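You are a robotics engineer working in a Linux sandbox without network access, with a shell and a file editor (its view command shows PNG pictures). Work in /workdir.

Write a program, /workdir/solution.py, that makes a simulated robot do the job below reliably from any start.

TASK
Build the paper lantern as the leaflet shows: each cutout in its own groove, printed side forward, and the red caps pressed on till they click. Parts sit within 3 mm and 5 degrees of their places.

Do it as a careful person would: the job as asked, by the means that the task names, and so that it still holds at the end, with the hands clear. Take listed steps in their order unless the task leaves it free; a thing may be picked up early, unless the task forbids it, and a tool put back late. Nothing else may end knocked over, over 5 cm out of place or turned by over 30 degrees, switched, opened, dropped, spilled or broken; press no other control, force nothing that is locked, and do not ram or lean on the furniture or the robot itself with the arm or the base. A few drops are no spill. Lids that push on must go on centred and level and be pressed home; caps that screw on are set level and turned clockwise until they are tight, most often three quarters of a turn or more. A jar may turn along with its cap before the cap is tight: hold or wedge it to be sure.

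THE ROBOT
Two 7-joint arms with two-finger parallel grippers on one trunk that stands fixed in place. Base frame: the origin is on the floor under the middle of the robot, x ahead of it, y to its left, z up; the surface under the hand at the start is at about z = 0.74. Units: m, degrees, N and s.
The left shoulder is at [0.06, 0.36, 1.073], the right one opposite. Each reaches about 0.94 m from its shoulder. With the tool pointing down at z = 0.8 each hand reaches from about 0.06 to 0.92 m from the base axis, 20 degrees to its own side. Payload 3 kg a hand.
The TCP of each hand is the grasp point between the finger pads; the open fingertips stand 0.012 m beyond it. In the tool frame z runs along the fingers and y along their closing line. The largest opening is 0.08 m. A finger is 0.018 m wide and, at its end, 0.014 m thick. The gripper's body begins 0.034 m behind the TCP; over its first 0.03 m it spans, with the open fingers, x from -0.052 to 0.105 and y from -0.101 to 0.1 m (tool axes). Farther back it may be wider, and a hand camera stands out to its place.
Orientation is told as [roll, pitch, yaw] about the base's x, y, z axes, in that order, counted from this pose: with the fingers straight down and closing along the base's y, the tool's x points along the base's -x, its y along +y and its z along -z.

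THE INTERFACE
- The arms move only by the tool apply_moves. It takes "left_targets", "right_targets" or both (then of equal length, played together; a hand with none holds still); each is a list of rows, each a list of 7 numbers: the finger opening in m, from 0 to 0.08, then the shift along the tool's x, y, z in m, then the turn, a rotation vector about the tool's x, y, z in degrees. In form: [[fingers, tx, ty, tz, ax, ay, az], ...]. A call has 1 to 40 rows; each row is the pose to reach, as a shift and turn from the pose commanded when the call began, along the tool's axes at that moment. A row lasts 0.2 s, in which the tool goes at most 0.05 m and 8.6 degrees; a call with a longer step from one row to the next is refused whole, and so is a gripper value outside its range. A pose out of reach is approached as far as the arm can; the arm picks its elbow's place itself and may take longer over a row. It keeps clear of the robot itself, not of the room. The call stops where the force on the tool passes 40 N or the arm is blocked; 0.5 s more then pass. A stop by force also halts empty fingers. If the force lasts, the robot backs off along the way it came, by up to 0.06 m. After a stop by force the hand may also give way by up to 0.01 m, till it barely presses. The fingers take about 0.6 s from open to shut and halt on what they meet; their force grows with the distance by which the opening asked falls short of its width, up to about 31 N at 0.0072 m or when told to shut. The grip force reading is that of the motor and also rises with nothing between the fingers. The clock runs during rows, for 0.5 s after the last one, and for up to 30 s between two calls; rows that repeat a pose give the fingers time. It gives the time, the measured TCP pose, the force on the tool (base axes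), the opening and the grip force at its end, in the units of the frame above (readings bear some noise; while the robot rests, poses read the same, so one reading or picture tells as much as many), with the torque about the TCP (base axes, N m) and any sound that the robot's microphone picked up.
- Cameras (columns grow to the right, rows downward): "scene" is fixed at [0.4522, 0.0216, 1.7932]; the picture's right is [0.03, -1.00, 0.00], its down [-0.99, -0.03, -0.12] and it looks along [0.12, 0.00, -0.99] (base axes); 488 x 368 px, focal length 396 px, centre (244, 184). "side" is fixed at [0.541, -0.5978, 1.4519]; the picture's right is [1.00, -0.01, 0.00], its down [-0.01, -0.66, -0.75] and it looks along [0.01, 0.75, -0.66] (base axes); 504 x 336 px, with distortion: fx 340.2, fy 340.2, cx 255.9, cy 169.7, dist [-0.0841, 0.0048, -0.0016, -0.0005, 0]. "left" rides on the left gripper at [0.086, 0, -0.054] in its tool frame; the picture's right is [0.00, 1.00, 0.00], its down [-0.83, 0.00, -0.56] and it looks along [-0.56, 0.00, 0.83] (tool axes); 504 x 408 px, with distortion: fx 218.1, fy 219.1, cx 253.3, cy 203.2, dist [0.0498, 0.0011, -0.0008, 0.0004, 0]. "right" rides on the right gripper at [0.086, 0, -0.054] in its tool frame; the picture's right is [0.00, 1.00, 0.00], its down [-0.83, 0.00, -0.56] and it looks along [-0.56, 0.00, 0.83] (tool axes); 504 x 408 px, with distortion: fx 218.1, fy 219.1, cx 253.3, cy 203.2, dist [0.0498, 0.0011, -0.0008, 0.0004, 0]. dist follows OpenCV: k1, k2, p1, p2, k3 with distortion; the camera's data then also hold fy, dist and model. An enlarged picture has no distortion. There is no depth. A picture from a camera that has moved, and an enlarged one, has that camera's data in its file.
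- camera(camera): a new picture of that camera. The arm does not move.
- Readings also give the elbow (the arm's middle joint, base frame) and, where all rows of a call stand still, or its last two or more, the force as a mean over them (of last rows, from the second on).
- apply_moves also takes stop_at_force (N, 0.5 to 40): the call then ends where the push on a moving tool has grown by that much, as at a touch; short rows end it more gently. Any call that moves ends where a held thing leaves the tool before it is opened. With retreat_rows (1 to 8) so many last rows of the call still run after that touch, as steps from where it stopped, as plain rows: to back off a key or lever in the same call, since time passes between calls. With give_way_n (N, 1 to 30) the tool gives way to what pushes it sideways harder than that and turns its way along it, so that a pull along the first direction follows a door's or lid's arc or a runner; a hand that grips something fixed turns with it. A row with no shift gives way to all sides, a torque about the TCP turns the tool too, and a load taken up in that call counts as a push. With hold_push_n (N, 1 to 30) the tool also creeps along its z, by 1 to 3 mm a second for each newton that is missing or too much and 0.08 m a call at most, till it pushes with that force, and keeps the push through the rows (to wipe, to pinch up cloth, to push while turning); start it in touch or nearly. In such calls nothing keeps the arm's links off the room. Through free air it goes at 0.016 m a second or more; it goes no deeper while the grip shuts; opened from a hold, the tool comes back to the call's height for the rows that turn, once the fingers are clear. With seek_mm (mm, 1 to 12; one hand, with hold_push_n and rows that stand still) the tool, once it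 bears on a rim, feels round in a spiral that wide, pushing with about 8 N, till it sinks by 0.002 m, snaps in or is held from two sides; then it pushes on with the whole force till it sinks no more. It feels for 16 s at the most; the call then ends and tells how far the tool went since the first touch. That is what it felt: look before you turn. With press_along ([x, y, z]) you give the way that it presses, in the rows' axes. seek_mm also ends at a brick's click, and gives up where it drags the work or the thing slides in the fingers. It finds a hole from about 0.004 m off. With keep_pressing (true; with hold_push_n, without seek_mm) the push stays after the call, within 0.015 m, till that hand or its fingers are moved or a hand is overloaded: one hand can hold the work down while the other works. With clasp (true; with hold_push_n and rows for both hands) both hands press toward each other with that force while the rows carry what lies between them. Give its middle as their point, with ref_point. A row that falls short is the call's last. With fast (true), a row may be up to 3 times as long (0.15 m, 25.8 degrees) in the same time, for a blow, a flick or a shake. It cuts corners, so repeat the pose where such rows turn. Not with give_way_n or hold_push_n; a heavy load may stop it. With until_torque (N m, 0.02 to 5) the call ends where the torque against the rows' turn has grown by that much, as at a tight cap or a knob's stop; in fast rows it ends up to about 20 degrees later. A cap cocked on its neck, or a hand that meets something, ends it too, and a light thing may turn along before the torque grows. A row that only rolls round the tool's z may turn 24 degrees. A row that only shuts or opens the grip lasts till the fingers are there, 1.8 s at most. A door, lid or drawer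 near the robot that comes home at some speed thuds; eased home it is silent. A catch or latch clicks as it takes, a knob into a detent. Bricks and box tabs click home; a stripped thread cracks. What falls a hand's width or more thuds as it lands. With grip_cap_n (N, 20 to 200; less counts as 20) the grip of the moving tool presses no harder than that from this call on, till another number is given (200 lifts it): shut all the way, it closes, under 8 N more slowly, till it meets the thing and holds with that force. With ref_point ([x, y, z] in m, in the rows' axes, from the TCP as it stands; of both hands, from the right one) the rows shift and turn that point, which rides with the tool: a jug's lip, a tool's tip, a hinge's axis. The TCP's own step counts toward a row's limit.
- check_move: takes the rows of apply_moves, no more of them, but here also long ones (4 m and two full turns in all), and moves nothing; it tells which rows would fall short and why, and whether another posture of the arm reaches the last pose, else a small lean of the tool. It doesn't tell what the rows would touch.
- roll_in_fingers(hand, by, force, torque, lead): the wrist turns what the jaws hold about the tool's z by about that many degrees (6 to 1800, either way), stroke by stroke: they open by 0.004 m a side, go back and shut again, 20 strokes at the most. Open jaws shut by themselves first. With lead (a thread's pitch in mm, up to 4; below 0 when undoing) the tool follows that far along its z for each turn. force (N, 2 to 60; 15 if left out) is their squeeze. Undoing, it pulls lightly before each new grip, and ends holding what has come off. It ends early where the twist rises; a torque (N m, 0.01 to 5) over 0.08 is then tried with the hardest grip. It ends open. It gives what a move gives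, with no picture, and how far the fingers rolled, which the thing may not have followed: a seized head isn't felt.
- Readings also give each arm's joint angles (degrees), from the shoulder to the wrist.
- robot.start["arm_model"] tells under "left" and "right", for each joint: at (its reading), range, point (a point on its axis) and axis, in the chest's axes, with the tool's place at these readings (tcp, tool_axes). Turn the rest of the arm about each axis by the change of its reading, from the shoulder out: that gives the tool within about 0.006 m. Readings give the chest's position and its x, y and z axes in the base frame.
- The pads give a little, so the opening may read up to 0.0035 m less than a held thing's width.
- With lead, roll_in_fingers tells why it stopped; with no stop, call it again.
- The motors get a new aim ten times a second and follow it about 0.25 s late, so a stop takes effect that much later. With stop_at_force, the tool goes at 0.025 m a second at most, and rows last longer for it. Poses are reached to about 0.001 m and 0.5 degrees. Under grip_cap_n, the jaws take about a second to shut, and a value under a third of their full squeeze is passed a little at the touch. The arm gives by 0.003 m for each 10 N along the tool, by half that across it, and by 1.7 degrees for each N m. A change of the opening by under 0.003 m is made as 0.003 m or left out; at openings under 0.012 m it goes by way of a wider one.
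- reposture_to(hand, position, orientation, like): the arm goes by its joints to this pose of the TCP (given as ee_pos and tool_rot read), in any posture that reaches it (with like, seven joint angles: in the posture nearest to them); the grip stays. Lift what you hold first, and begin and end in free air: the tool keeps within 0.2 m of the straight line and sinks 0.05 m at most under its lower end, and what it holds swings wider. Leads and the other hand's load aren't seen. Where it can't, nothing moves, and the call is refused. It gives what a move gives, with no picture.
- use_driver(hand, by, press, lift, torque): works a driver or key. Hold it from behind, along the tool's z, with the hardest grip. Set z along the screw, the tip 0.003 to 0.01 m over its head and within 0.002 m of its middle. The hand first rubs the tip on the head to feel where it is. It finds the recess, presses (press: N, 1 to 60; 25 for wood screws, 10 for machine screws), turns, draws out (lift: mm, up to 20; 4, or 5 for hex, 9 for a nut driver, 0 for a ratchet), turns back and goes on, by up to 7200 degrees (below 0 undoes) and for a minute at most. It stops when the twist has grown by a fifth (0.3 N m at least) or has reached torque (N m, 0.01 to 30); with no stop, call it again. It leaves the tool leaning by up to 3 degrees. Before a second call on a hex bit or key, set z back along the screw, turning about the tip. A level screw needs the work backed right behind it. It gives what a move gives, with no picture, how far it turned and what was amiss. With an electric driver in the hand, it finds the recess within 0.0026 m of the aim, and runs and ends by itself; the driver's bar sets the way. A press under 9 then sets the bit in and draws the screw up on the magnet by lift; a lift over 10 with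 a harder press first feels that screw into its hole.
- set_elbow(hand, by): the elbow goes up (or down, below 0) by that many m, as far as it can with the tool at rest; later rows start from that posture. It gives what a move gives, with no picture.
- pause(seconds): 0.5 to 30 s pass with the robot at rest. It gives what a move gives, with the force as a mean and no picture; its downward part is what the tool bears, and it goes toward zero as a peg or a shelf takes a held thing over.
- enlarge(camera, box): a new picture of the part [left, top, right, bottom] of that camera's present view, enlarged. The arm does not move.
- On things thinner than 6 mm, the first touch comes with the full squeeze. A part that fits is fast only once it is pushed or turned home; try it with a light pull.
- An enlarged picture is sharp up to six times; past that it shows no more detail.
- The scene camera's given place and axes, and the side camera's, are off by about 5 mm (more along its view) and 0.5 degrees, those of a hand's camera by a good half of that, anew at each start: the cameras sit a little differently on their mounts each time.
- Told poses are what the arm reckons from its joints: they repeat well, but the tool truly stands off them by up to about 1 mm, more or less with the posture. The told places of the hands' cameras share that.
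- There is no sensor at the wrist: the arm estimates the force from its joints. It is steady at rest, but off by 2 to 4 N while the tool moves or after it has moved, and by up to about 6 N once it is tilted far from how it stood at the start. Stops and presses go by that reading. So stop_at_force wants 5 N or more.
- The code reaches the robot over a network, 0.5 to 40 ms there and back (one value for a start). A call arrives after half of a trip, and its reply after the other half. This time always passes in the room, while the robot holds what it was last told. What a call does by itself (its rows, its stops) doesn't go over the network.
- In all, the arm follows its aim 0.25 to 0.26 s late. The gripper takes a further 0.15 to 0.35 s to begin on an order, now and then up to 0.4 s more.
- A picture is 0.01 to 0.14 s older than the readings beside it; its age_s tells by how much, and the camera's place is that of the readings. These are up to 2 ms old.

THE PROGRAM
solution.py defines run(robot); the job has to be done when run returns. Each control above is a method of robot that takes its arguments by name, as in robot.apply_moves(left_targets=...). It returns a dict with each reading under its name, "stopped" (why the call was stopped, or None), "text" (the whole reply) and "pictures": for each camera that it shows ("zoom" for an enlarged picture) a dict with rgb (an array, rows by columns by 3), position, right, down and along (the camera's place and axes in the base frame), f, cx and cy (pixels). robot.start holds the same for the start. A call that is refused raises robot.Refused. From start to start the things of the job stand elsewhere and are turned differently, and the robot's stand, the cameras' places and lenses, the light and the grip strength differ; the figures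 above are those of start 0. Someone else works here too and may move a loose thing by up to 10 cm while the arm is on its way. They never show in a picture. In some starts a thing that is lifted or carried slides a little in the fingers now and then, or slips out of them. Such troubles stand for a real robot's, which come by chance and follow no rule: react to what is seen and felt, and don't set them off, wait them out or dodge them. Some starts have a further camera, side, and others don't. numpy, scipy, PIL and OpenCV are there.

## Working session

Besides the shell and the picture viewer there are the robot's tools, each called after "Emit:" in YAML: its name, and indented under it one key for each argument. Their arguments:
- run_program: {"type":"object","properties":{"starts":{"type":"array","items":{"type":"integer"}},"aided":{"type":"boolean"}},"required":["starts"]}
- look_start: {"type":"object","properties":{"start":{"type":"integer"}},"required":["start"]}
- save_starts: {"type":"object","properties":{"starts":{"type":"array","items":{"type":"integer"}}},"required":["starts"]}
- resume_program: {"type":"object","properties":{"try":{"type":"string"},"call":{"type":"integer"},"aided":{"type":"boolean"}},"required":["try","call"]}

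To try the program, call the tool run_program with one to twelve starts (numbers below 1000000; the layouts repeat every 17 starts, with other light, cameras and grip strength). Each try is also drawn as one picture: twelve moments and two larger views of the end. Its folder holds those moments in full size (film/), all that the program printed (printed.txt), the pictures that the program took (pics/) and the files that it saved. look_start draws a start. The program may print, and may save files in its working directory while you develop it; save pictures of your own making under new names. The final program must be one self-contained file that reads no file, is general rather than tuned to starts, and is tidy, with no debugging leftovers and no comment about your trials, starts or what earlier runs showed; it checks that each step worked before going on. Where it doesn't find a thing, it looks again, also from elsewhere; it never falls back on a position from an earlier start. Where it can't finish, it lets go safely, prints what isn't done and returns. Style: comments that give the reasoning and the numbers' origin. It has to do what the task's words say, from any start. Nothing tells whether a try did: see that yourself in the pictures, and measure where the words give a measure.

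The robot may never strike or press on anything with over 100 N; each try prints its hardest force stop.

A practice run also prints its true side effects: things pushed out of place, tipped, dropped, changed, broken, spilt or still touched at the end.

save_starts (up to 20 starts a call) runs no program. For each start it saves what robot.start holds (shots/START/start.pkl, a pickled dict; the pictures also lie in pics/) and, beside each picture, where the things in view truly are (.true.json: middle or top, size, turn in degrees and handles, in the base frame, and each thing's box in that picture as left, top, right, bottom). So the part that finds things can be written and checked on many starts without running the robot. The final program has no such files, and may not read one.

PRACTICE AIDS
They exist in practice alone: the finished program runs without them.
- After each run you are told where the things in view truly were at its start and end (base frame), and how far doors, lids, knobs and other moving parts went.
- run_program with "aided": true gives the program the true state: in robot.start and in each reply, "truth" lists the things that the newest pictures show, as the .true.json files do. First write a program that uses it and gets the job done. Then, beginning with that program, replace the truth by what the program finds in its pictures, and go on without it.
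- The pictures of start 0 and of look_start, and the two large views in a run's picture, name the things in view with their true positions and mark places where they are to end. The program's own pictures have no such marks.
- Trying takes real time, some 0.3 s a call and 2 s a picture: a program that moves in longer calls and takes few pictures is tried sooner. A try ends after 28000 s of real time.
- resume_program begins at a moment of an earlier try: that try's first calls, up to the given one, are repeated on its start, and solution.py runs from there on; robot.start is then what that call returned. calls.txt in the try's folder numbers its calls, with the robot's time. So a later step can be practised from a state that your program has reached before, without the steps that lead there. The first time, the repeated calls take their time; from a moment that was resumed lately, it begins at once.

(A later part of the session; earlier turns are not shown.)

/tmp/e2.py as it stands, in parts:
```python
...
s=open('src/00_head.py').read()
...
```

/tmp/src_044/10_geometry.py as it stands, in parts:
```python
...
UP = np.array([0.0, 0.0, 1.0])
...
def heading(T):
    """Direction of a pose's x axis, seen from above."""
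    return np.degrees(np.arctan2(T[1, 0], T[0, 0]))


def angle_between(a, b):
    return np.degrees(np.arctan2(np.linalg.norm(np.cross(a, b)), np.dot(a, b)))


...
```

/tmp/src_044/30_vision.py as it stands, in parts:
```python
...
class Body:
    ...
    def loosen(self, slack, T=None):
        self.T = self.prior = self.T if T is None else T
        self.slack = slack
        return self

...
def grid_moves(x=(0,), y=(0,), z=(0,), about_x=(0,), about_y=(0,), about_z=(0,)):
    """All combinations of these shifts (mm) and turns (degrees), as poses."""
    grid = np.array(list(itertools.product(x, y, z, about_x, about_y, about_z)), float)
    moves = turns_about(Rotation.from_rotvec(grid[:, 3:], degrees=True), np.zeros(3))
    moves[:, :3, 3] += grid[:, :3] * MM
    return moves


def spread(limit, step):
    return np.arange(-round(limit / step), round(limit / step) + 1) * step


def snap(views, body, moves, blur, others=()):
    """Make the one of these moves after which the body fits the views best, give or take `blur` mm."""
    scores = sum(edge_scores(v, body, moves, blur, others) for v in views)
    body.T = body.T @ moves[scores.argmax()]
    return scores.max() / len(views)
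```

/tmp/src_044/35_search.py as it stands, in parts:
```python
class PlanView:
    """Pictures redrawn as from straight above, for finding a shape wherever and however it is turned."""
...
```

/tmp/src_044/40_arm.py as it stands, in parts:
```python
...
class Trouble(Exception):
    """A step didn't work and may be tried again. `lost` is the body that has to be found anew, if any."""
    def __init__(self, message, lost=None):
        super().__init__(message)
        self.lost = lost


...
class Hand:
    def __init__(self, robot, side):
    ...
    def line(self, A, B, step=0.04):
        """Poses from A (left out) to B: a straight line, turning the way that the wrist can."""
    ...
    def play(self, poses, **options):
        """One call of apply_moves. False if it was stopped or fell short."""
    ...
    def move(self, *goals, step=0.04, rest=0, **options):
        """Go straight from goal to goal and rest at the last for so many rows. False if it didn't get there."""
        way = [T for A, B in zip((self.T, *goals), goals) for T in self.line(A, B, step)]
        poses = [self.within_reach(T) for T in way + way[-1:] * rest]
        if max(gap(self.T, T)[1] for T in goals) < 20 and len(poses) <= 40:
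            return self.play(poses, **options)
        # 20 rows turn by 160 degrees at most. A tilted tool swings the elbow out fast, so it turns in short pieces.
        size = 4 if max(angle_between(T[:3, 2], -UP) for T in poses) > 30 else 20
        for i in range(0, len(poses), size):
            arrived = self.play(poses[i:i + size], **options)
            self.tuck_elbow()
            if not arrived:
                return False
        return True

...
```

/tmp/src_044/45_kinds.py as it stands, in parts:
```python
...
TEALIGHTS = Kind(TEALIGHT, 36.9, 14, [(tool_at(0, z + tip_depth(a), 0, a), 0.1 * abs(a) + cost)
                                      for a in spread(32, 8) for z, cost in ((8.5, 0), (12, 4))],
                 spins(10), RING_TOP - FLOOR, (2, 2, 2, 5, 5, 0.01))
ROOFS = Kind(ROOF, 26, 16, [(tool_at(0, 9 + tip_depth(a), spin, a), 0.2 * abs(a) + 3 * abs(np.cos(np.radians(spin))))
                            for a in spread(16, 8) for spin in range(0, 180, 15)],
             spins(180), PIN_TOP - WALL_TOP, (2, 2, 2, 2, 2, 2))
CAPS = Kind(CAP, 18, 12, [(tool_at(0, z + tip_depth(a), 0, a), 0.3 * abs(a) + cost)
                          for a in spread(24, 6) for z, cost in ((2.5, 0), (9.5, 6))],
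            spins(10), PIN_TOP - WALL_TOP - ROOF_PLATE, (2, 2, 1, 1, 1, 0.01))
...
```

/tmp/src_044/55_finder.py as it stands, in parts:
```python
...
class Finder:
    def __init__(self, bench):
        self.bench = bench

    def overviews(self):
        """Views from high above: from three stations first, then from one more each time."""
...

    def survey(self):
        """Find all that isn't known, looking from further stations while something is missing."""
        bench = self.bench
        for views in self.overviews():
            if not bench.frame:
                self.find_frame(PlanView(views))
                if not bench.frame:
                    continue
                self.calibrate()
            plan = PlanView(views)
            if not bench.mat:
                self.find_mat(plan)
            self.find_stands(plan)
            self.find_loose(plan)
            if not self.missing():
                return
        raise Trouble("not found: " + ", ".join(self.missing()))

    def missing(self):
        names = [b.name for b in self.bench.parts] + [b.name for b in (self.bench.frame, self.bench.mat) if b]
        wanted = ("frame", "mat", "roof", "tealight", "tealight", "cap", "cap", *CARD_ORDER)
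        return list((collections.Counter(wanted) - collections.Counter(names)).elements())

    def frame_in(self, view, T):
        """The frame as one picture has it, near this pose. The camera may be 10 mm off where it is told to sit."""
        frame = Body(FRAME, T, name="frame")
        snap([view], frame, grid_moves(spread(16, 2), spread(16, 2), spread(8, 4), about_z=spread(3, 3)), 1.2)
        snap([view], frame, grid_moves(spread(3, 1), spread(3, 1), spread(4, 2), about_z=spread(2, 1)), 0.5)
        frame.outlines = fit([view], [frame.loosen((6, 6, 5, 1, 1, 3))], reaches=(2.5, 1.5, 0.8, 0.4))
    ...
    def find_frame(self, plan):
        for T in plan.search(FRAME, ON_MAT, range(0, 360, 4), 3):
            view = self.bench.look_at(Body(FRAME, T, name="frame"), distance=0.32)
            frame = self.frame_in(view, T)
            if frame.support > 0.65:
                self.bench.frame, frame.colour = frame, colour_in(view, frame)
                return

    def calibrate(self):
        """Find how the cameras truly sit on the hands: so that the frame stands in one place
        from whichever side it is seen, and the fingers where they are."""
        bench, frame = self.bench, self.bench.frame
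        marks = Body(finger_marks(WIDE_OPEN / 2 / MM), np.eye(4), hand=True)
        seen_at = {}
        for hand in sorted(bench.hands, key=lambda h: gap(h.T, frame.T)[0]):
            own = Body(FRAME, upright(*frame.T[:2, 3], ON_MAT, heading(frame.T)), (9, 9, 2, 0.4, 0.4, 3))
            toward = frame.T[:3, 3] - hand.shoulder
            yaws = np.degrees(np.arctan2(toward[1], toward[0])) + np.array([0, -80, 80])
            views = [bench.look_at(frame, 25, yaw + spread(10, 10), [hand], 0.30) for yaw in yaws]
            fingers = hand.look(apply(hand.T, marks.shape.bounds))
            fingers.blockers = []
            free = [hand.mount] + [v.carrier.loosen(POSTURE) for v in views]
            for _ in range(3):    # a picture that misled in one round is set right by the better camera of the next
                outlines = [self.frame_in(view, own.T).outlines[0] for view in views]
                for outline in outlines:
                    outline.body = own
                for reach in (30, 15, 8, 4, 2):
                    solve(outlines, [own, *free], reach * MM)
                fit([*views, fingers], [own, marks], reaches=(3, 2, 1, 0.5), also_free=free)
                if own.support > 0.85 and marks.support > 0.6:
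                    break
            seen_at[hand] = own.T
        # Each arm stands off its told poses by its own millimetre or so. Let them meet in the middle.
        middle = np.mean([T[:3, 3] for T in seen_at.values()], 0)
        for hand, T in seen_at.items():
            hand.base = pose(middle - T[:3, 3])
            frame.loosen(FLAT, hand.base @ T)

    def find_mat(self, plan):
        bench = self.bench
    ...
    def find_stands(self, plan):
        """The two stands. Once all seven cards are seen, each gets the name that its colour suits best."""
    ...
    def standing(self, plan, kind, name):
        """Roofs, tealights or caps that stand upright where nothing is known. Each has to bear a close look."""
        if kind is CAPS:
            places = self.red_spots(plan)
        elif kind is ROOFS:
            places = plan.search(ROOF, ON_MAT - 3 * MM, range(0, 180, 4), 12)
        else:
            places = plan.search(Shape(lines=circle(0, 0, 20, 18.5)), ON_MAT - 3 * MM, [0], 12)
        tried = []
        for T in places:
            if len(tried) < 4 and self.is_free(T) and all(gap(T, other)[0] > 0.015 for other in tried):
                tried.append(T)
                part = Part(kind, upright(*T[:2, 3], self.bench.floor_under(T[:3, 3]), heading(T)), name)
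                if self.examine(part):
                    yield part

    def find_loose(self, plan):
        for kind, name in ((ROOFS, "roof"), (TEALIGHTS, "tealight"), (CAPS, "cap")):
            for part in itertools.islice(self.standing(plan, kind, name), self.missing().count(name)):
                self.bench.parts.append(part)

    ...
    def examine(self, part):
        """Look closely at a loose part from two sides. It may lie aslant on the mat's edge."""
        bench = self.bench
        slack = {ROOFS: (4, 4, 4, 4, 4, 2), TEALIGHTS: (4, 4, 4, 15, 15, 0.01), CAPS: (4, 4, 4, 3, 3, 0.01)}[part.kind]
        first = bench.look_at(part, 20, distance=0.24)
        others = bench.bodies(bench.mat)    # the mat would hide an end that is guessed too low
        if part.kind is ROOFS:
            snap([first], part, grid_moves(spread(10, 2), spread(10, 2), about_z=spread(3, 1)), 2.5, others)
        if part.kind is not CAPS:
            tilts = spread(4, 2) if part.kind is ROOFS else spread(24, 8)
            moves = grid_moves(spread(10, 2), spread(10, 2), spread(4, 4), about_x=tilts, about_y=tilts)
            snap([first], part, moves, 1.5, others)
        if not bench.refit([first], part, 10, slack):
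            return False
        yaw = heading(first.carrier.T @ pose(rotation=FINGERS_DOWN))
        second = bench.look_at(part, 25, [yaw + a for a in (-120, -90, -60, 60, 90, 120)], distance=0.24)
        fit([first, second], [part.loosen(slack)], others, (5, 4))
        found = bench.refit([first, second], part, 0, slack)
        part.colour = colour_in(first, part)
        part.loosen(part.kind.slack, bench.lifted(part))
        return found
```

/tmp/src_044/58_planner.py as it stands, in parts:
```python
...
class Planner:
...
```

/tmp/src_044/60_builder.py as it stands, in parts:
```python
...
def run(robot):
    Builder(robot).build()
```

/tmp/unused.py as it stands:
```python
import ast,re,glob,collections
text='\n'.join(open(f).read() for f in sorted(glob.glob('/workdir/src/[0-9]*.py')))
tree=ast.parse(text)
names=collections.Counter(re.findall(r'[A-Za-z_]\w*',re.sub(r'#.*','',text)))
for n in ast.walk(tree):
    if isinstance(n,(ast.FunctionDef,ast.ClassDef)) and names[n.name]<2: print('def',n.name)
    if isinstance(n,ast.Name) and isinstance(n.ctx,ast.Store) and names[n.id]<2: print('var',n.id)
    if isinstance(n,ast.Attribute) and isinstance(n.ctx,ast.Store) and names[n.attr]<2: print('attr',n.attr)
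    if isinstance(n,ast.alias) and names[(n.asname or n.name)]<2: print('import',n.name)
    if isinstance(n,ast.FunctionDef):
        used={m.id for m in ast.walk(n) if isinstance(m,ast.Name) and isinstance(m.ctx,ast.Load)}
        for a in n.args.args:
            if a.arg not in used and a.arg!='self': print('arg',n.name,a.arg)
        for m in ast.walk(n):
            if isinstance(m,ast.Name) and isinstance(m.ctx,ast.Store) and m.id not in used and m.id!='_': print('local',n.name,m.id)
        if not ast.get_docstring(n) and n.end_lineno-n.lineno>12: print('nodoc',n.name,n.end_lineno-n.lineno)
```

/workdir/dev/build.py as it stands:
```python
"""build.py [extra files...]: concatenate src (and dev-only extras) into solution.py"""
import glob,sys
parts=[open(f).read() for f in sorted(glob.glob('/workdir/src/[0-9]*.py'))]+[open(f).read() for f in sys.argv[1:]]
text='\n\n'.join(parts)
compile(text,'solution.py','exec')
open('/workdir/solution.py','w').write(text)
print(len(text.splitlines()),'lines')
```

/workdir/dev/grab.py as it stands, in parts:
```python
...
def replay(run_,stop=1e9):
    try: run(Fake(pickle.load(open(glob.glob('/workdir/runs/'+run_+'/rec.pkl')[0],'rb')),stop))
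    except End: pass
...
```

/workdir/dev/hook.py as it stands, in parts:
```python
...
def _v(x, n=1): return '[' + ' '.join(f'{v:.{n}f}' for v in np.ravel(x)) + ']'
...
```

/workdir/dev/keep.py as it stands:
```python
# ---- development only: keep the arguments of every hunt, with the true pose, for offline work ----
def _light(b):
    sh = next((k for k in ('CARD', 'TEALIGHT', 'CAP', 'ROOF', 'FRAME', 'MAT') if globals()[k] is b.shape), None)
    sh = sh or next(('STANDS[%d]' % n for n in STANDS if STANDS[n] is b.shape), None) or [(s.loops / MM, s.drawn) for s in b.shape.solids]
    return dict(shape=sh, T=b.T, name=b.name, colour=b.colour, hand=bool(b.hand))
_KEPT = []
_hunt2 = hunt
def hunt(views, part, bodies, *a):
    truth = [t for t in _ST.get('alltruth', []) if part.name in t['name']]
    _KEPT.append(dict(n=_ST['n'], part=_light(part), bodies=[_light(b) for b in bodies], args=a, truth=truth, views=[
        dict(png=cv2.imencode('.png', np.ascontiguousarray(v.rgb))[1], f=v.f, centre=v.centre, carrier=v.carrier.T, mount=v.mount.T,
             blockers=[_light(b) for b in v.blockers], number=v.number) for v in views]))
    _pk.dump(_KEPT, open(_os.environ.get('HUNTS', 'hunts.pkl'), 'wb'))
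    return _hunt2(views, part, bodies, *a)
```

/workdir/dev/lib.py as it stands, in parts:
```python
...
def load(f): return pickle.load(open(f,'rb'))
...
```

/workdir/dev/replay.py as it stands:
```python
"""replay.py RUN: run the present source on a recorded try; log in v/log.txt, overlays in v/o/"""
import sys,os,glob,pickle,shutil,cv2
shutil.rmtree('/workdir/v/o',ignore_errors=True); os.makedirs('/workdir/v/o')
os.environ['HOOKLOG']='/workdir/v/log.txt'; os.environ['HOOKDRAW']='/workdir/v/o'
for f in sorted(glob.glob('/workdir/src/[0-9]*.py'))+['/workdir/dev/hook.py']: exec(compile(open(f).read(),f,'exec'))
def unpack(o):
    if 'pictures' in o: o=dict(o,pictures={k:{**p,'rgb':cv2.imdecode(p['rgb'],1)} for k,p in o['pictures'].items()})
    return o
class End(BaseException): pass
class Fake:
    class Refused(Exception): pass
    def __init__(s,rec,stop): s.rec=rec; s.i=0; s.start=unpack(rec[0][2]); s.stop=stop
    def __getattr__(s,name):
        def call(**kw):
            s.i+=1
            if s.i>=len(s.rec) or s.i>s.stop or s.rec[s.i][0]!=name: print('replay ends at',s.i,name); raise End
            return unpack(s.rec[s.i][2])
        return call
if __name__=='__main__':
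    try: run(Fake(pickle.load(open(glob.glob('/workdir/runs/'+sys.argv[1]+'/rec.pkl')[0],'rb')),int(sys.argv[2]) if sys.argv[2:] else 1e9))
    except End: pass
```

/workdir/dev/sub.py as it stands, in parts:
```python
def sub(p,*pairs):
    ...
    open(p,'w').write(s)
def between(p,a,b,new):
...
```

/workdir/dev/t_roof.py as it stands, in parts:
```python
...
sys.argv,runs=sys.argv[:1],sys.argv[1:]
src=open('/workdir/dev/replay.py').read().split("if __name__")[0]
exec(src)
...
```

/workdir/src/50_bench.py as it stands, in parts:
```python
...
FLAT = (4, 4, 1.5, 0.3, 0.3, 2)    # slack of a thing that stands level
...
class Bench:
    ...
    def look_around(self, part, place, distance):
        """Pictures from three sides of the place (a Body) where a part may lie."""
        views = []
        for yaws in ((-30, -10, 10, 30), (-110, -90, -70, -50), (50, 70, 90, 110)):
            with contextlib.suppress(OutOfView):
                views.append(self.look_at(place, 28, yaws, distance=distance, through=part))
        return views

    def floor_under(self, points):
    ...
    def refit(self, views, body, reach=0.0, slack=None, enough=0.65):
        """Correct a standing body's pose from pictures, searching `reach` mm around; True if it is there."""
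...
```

```bash
cd /workdir; python dev/replay.py 044_start155 82 >/dev/null 2>&1; python - <<'E'
import cv2,numpy as np
ims=[cv2.imread(f'/workdir/v/o/{n:03d}.jpg') for n in (42,44,66,80)]
ims=[cv2.resize(i,(630,510)) for i in ims if i is not None]
cv2.imwrite('/workdir/v/a.jpg',np.vstack([np.hstack(ims[:2]),np.hstack(ims[2:4])]))
E
sed -n 1,60p src/35_search.py; grep -n "^TEALIGHT" -A6 src/20_parts.py
```

```text
class PlanView:
    """Pictures redrawn as from straight above, for finding a shape wherever and however it is turned."""

    CELL, CORNER, CELLS = 2 * MM, np.array([0.25, -0.6]), (400, 640)    # what the two arms reach

    def __init__(self, views):
        self.views, self.spectra = views, {}
        self.places = self.CORNER + np.stack(np.indices(self.CELLS), -1) * self.CELL

    def redrawn(self, view, z):
        """The picture as if all of it lay at the level z, and which cells it covers."""
        points = np.dstack([self.places, np.full(self.CELLS, z)])
        pixels = view.project(points)[0]
        coarse = view.visible(points[2::4, 2::4].reshape(-1, 3), grow=3 * MM).reshape(np.array(self.CELLS) // 4)
        return sample(view.smooth, pixels), np.kron(ndimage.binary_erosion(coarse), np.ones((4, 4), bool))

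    def spectrum(self, z):
        """Edges at the level z, as complex numbers of twice their direction: so both sides of a
        line agree, and edges that cross (the mat's grid, clutter) cancel."""
        key = round(z / MM)
        if key not in self.spectra:
            field, count = 0, 0.5
            for view in self.views:
                image, covered = self.redrawn(view, z)
                g = (cv2.Sobel(image, cv2.CV_32F, 0, 1) + 1j * cv2.Sobel(image, cv2.CV_32F, 1, 0)) / 8
                field = field + covered * (g * g).sum(2) / ((np.abs(g) ** 2).sum(2) + 10.0 ** 2)
                count = count + covered
            self.spectra[key] = fft.fft2(ndimage.gaussian_filter(field / count, 1.3).astype(np.complex64))
        return self.spectra[key]

    def search(self, shape, z, yaws, count):
        """The upright poses at which the shape's level rims lie best on edges, best first."""
        rim = shape.sharp & (np.abs(shape.a[:, 2] - shape.b[:, 2]) < 1e-6) & (
            np.maximum(shape.n1[:, 2], shape.n2[:, 2]) > 0.9)
        a, b = shape.a[rim], shape.b[rim]
        counts = np.ceil(np.linalg.norm(b - a, axis=1) / self.CELL).astype(int)
        along = np.concatenate([(np.arange(c) + 0.5) / c for c in counts])
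        steps = np.repeat(b - a, counts, axis=0)
        points = np.repeat(a, counts, axis=0) + along[:, None] * steps
        normals = -np.exp(2j * np.arctan2(steps[:, 1], steps[:, 0]))
        weights = np.linalg.norm(steps, axis=1) / np.repeat(counts, counts)
        levels = np.round(points[:, 2], 4)
        best, best_yaw = np.full(self.CELLS, -1.0), np.zeros(self.CELLS)
        for yaw in yaws:
            cells = np.round(apply(upright(0, 0, 0, yaw), points)[:, :2] / self.CELL).astype(int)
            product = 0
            for level in np.unique(levels):
                here, template = levels == level, np.zeros(self.CELLS, np.complex64)
                np.add.at(template, tuple(cells[here].T), (weights * normals)[here] * np.exp(2j * np.radians(yaw)))
                product = product + self.spectrum(z + level) * np.conj(fft.fft2(template))
            score = fft.ifft2(product).real / weights.sum()
            best_yaw[score > best], best = yaw, np.maximum(best, score)
        peaks = np.argwhere(best == ndimage.maximum_filter(best, 9))
        peaks = sorted(map(tuple, peaks), key=lambda cell: -best[cell])[:count]
        return [upright(*self.places[cell], z, best_yaw[cell]) for cell in peaks]
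86:TEALIGHT = Shape([lathe([(17.4, 0), (18.46, 1.1), (18.46, 19.7), (17.6, 20.5)]),
87-                  lathe([(2.6, 20.5), (4.4, 26.4), (3.15, 33.4), (0.7, 39.1)], sides=16)], creased=False)
88-CAP = Shape([lathe([(9, 0), (9, 14.1), (8, 16.3), (6.8, 18.3), (4.7, 19.5), (2, 20)], sides=24)])
89-MAT = Shape([box(-390, 390, -160, 160, 0, MAT_HEIGHT)])
90-
91-FINGERTIP = 12.0    # beyond the TCP
92-
```

View /workdir/v/a.jpg

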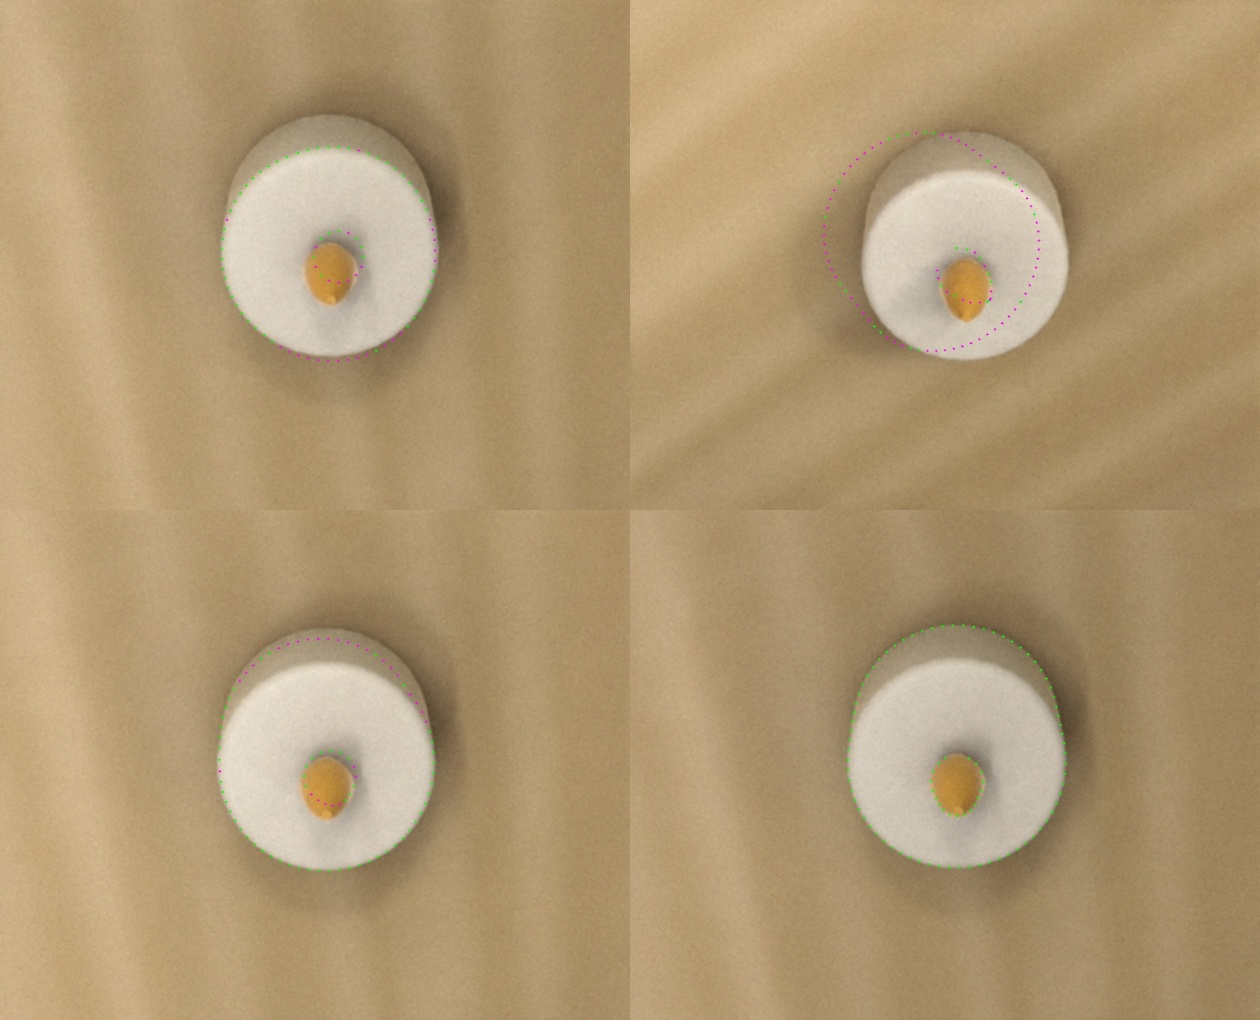

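```bash
cd /workdir; cat > /tmp/e.py <<'E'
exec(open('dev/sub.py').read())
between('55_finder.py','''        if part.kind is not CAPS:
            tilts''','''        yaw = heading(first''','''        # Tilted toward the camera, a tealight's model may fit its bright top alone: so that is tried second.
        if part.kind is not TEALIGHTS or not bench.refit([first], part, 10, slack, 0.9):
            if part.kind is not CAPS:
                tilts = spread(4, 2) if part.kind is ROOFS else spread(24, 8)
                moves = grid_moves(spread(10, 2), spread(10, 2), spread(4, 4), about_x=tilts, about_y=tilts)
                snap([first], part, moves, 1.5, others)
            if not bench.refit([first], part, 10, slack):
                return False
''')
between('55_finder.py','''    def survey(self):''','''    def missing(self):''','''    def survey(self):
        """Find all the things, looking from further stations while something is missing."""
        for _ in range(3):
            try:
                for views in self.overviews():
                    self.take_stock(views)
                    if not self.missing():
                        return
            except Trouble as trouble:
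                print(f"A setback: {trouble}.")
        raise Trouble("not found: " + ", ".join(self.missing()))

    def take_stock(self, views):
        """Look for what isn't known yet. The frame comes first, since the cameras are calibrated on it."""
        bench = self.bench
        if not bench.frame:
            self.find_frame(PlanView(views))
        if not bench.frame:
            return
        if not self.calibrated:
            self.calibrate()
        plan = PlanView(views)
        if not bench.mat:
            self.find_mat(plan)
        self.find_stands(plan)
        self.find_loose(plan)

''')
sub('55_finder.py','''    def __init__(self, bench):
        self.bench = bench
''','''    def __init__(self, bench):
        self.bench, self.calibrated = bench, False
''','''            frame.loosen(FLAT, hand.base @ T)
''','''            frame.loosen(FLAT, hand.base @ T)
        self.calibrated = True
''','''                if self.examine(part):
                    yield part
''','''                with contextlib.suppress(OutOfView):
                    if self.examine(part):
                        yield part
''')
sub('40_arm.py','''            arrived = self.play(poses[i:i + size], **options)
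''','''            # The last piece may have ended a little behind, which would make this one's first step too long.
            arrived = self.play(self.line(self.T, poses[i])[:-1] + poses[i:i + size], **options)
''')
E
python /tmp/e.py; awk 'length>120' src/*.py
cat > /tmp/t_ex.py <<'E'
import sys,os,glob,pickle,time,io,contextlib
src=open('/workdir/dev/replay.py').read().replace("if __name__=='__main__':","if 0:").replace("os.environ['HOOKDRAW']='/workdir/v/o'","").replace("shutil.rmtree('/workdir/v/o',ignore_errors=True); os.makedirs('/workdir/v/o')","").replace("/workdir/v/log.txt","/tmp/log%s.txt"%os.getpid())
exec(src)
_ex=Finder.examine
def ex(s,p):
    r=_ex(s,p)
    if p.name=='tealight': out.append(f"{_ST['n']}:{int(r)} {_v(p.T[:3,3]*1000,0)} t{angle_between(p.T[:3,2],UP):.0f}")
    return r
Finder.examine=ex
def stop(*a): raise End
Planner.plan=stop
for name in sys.argv[1:]:
    _ST['n']=0; out=[]
    try:
        with contextlib.redirect_stdout(io.StringIO()): run(Fake(pickle.load(open('/workdir/runs/'+name+'/rec.pkl','rb')),90))
    except End: pass
    print(name,*out,flush=True)
E
(python /tmp/t_ex.py 044_start{138,148,149,150,151,152} > /tmp/a.txt 2>&1 &  python /tmp/t_ex.py 044_start{153,154,155,156,157,158} > /tmp/b.txt 2>&1; wait); cat /tmp/a.txt /tmp/b.txt
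```

```text
044_start138 43:1 [411 -123 740] t0 47:1 [395 -230 740] t0
044_start148 43:1 [538 -52 748] t0 47:1 [619 -4 748] t0
044_start149 45:1 [610 -269 749] t0 49:1 [515 -153 740] t0
044_start150 39:1 [559 -85 748] t0
044_start151 41:1 [607 -88 748] t0 45:1 [522 -165 746] t18
044_start152 41:1 [533 -80 748] t0 45:1 [466 -205 740] t0
044_start153 41:1 [598 -160 748] t0 45:1 [535 -193 748] t0
044_start154 43:1 [533 -235 748] t0 47:1 [527 -321 748] t0
044_start155 44:1 [411 -123 740] t0 48:1 [396 -230 740] t0
044_start156 43:1 [558 -146 748] t0 47:1 [539 -209 748] t0
044_start157 44:1 [649 -260 748] t0 48:1 [574 -147 746] t19
044_start158 43:1 [531 -145 748] t0 47:1 [527 -262 747] t23
```

```bash
cd /workdir; grep -v "apply\|repos\|set_e" runs/044_start150/log.txt | awk '$1>=33 && $1<=62' | cut -c1-150; python dev/replay.py 044_start150 62 2>&1 | tail -2;  grep -v "apply\|repos\|set_e" v/log.txt | awk '$1>=33 && $1<=62' | cut -c1-150
```

```text
 33  62.2   fit [33] roof 0.92/510 moved [-0.3 0.2 1.5][-0.3 -0.3 0.1] at [520.1 304.2 745.5] 5.5 tilt 4.4
 35  65.8   fit [33, 35] roof 0.82/966 moved [-0.0 0.0 -0.1][0.0 0.1 -0.0] at [520.1 304.2 745.4] 5.5 tilt 4.3
 35  65.8   fit [33, 35] roof 0.90/943 moved [-0.0 0.1 -0.1][-0.1 -0.1 0.0] at [520.1 304.4 745.2] 5.5 tilt 4.4
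 35  65.8 examine tealight
 37  69.8   fit [37] tealight 0.47/80 moved [-1.5 -0.1 -5.1][1.9 3.3 -0.0] at [561.2 -93.0 738.9] 0.3 tilt 14.9
 37  69.8 examine tealight
 39  72.1   fit [39] tealight 0.98/89 moved [-0.5 6.2 5.1][15.8 0.0 -0.0] at [454.5 -171.1 739.3] -0.0 tilt 0.2
 41  75.1   fit [39, 41] tealight 0.93/181 moved [-0.1 0.2 0.8][-0.2 -0.0 0.0] at [454.4 -170.9 740.1] -0.0 tilt 0.4
 41  75.1   fit [39, 41] tealight 0.98/181 moved [-0.3 -0.2 -0.6][0.3 0.1 -0.0] at [454.1 -171.1 739.5] -0.0 tilt 0.2
 41  75.1 examine tealight
 44  82.8   fit [44] tealight 0.28/54 moved [2.4 -0.3 2.0][0.3 -4.6 0.0] at [799.2 226.2 753.0] -0.0 tilt 28.6
 44  82.8 examine cap
 48  91.4   fit [48] cap 1.00/32 moved [-0.2 0.1 -0.1][-0.3 0.1 -0.0] at [691.9 -300.1 747.9] -0.0 tilt 0.3
 50  94.2   fit [48, 50] cap 0.98/116 moved [0.1 0.2 0.0][0.3 0.3 0.0] at [692.0 -299.9 747.9] -0.0 tilt 0.3
 50  94.2   fit [48, 50] cap 1.00/68 moved [0.1 0.0 0.1][-0.2 -0.4 -0.0] at [692.1 -299.9 748.0] -0.0 tilt 0.1
 50  94.2 examine cap
 52  97.2   fit [52] cap 1.00/44 moved [-0.0 0.2 0.2][0.0 0.1 -0.0] at [535.5 -169.5 748.2] -0.0 tilt 0.1
 54 100.0   fit [52, 54] cap 0.99/116 moved [0.0 0.0 -0.5][-0.0 0.2 0.0] at [535.6 -169.5 747.7] 0.0 tilt 0.3
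 54 100.0   fit [52, 54] cap 1.00/84 moved [-0.1 -0.2 -0.2][-0.5 0.1 -0.0] at [535.5 -169.7 747.5] -0.0 tilt 0.6
 58 107.6 examine tealight
 60 111.8   fit [60] tealight 1.00/89 moved [-0.4 5.5 5.7][15.8 0.1 -0.0] at [559.1 -85.1 748.0] -0.0 tilt 0.2
 62 114.9   fit [60, 62] tealight 0.97/181 moved [-0.0 -0.2 -0.2][-0.0 0.1 -0.0] at [559.1 -85.3 747.8] -0.0 tilt 0.3
 62 114.9   fit [60, 62] tealight 1.00/181 moved [0.2 0.1 0.4][0.1 -0.1 -0.0] at [559.3 -85.3 748.2] -0.0 tilt 0.2
 62 114.9 plan tealight right grasp [0.0 0.0 22.5] lean 16 width 36.9 odd False tool tilt 16 cpu 2.5
 62 114.9 take 
replay ends at 43 enlarge
 33  62.2   fit [33] roof 0.92/510 moved [-0.3 0.2 1.5][-0.3 -0.3 0.1] at [520.1 304.2 745.5] 5.5 tilt 4.4
 35  65.8   fit [33, 35] roof 0.82/966 moved [-0.0 0.0 -0.1][0.0 0.1 -0.0] at [520.1 304.2 745.4] 5.5 tilt 4.3
 35  65.8   fit [33, 35] roof 0.90/943 moved [-0.0 0.1 -0.1][-0.1 -0.1 0.0] at [520.1 304.4 745.2] 5.5 tilt 4.4
 35  65.8 examine tealight
 37  69.8   fit [37] tealight 1.00/89 moved [-0.0 -0.2 -0.3][-0.2 0.1 -0.0] at [559.0 -85.2 747.7] -0.0 tilt 0.2
 39  72.1   fit [37, 39] tealight 0.96/89 moved [-0.1 -0.1 0.0][-0.6 0.3 -0.0] at [558.9 -85.3 747.7] -0.0 tilt 0.9
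 39  72.1   fit [37, 39] tealight 1.00/89 moved [1.6 1.6 -0.0][0.6 -0.3 -0.0] at [558.9 -85.2 747.7] -0.0 tilt 0.2
 39  72.1 examine tealight
 41  75.1   fit [41] tealight 0.99/92 moved [-0.4 -0.1 -0.5][-0.1 -0.0 0.0] at [454.1 -171.1 739.5] 0.0 tilt 0.1
 42  80.3 Traceback (most recent call last):
 42  80.3 end cpu 13
```

```bash
cd /workdir; python /tmp/unused.py; python dev/build.py dev/hook.py dev/keep.py; rm -rf /tmp/src_045; cp -r src /tmp/src_045
```

```text
def run
nodoc __init__ 22
nodoc __init__ 14
2451 lines
```

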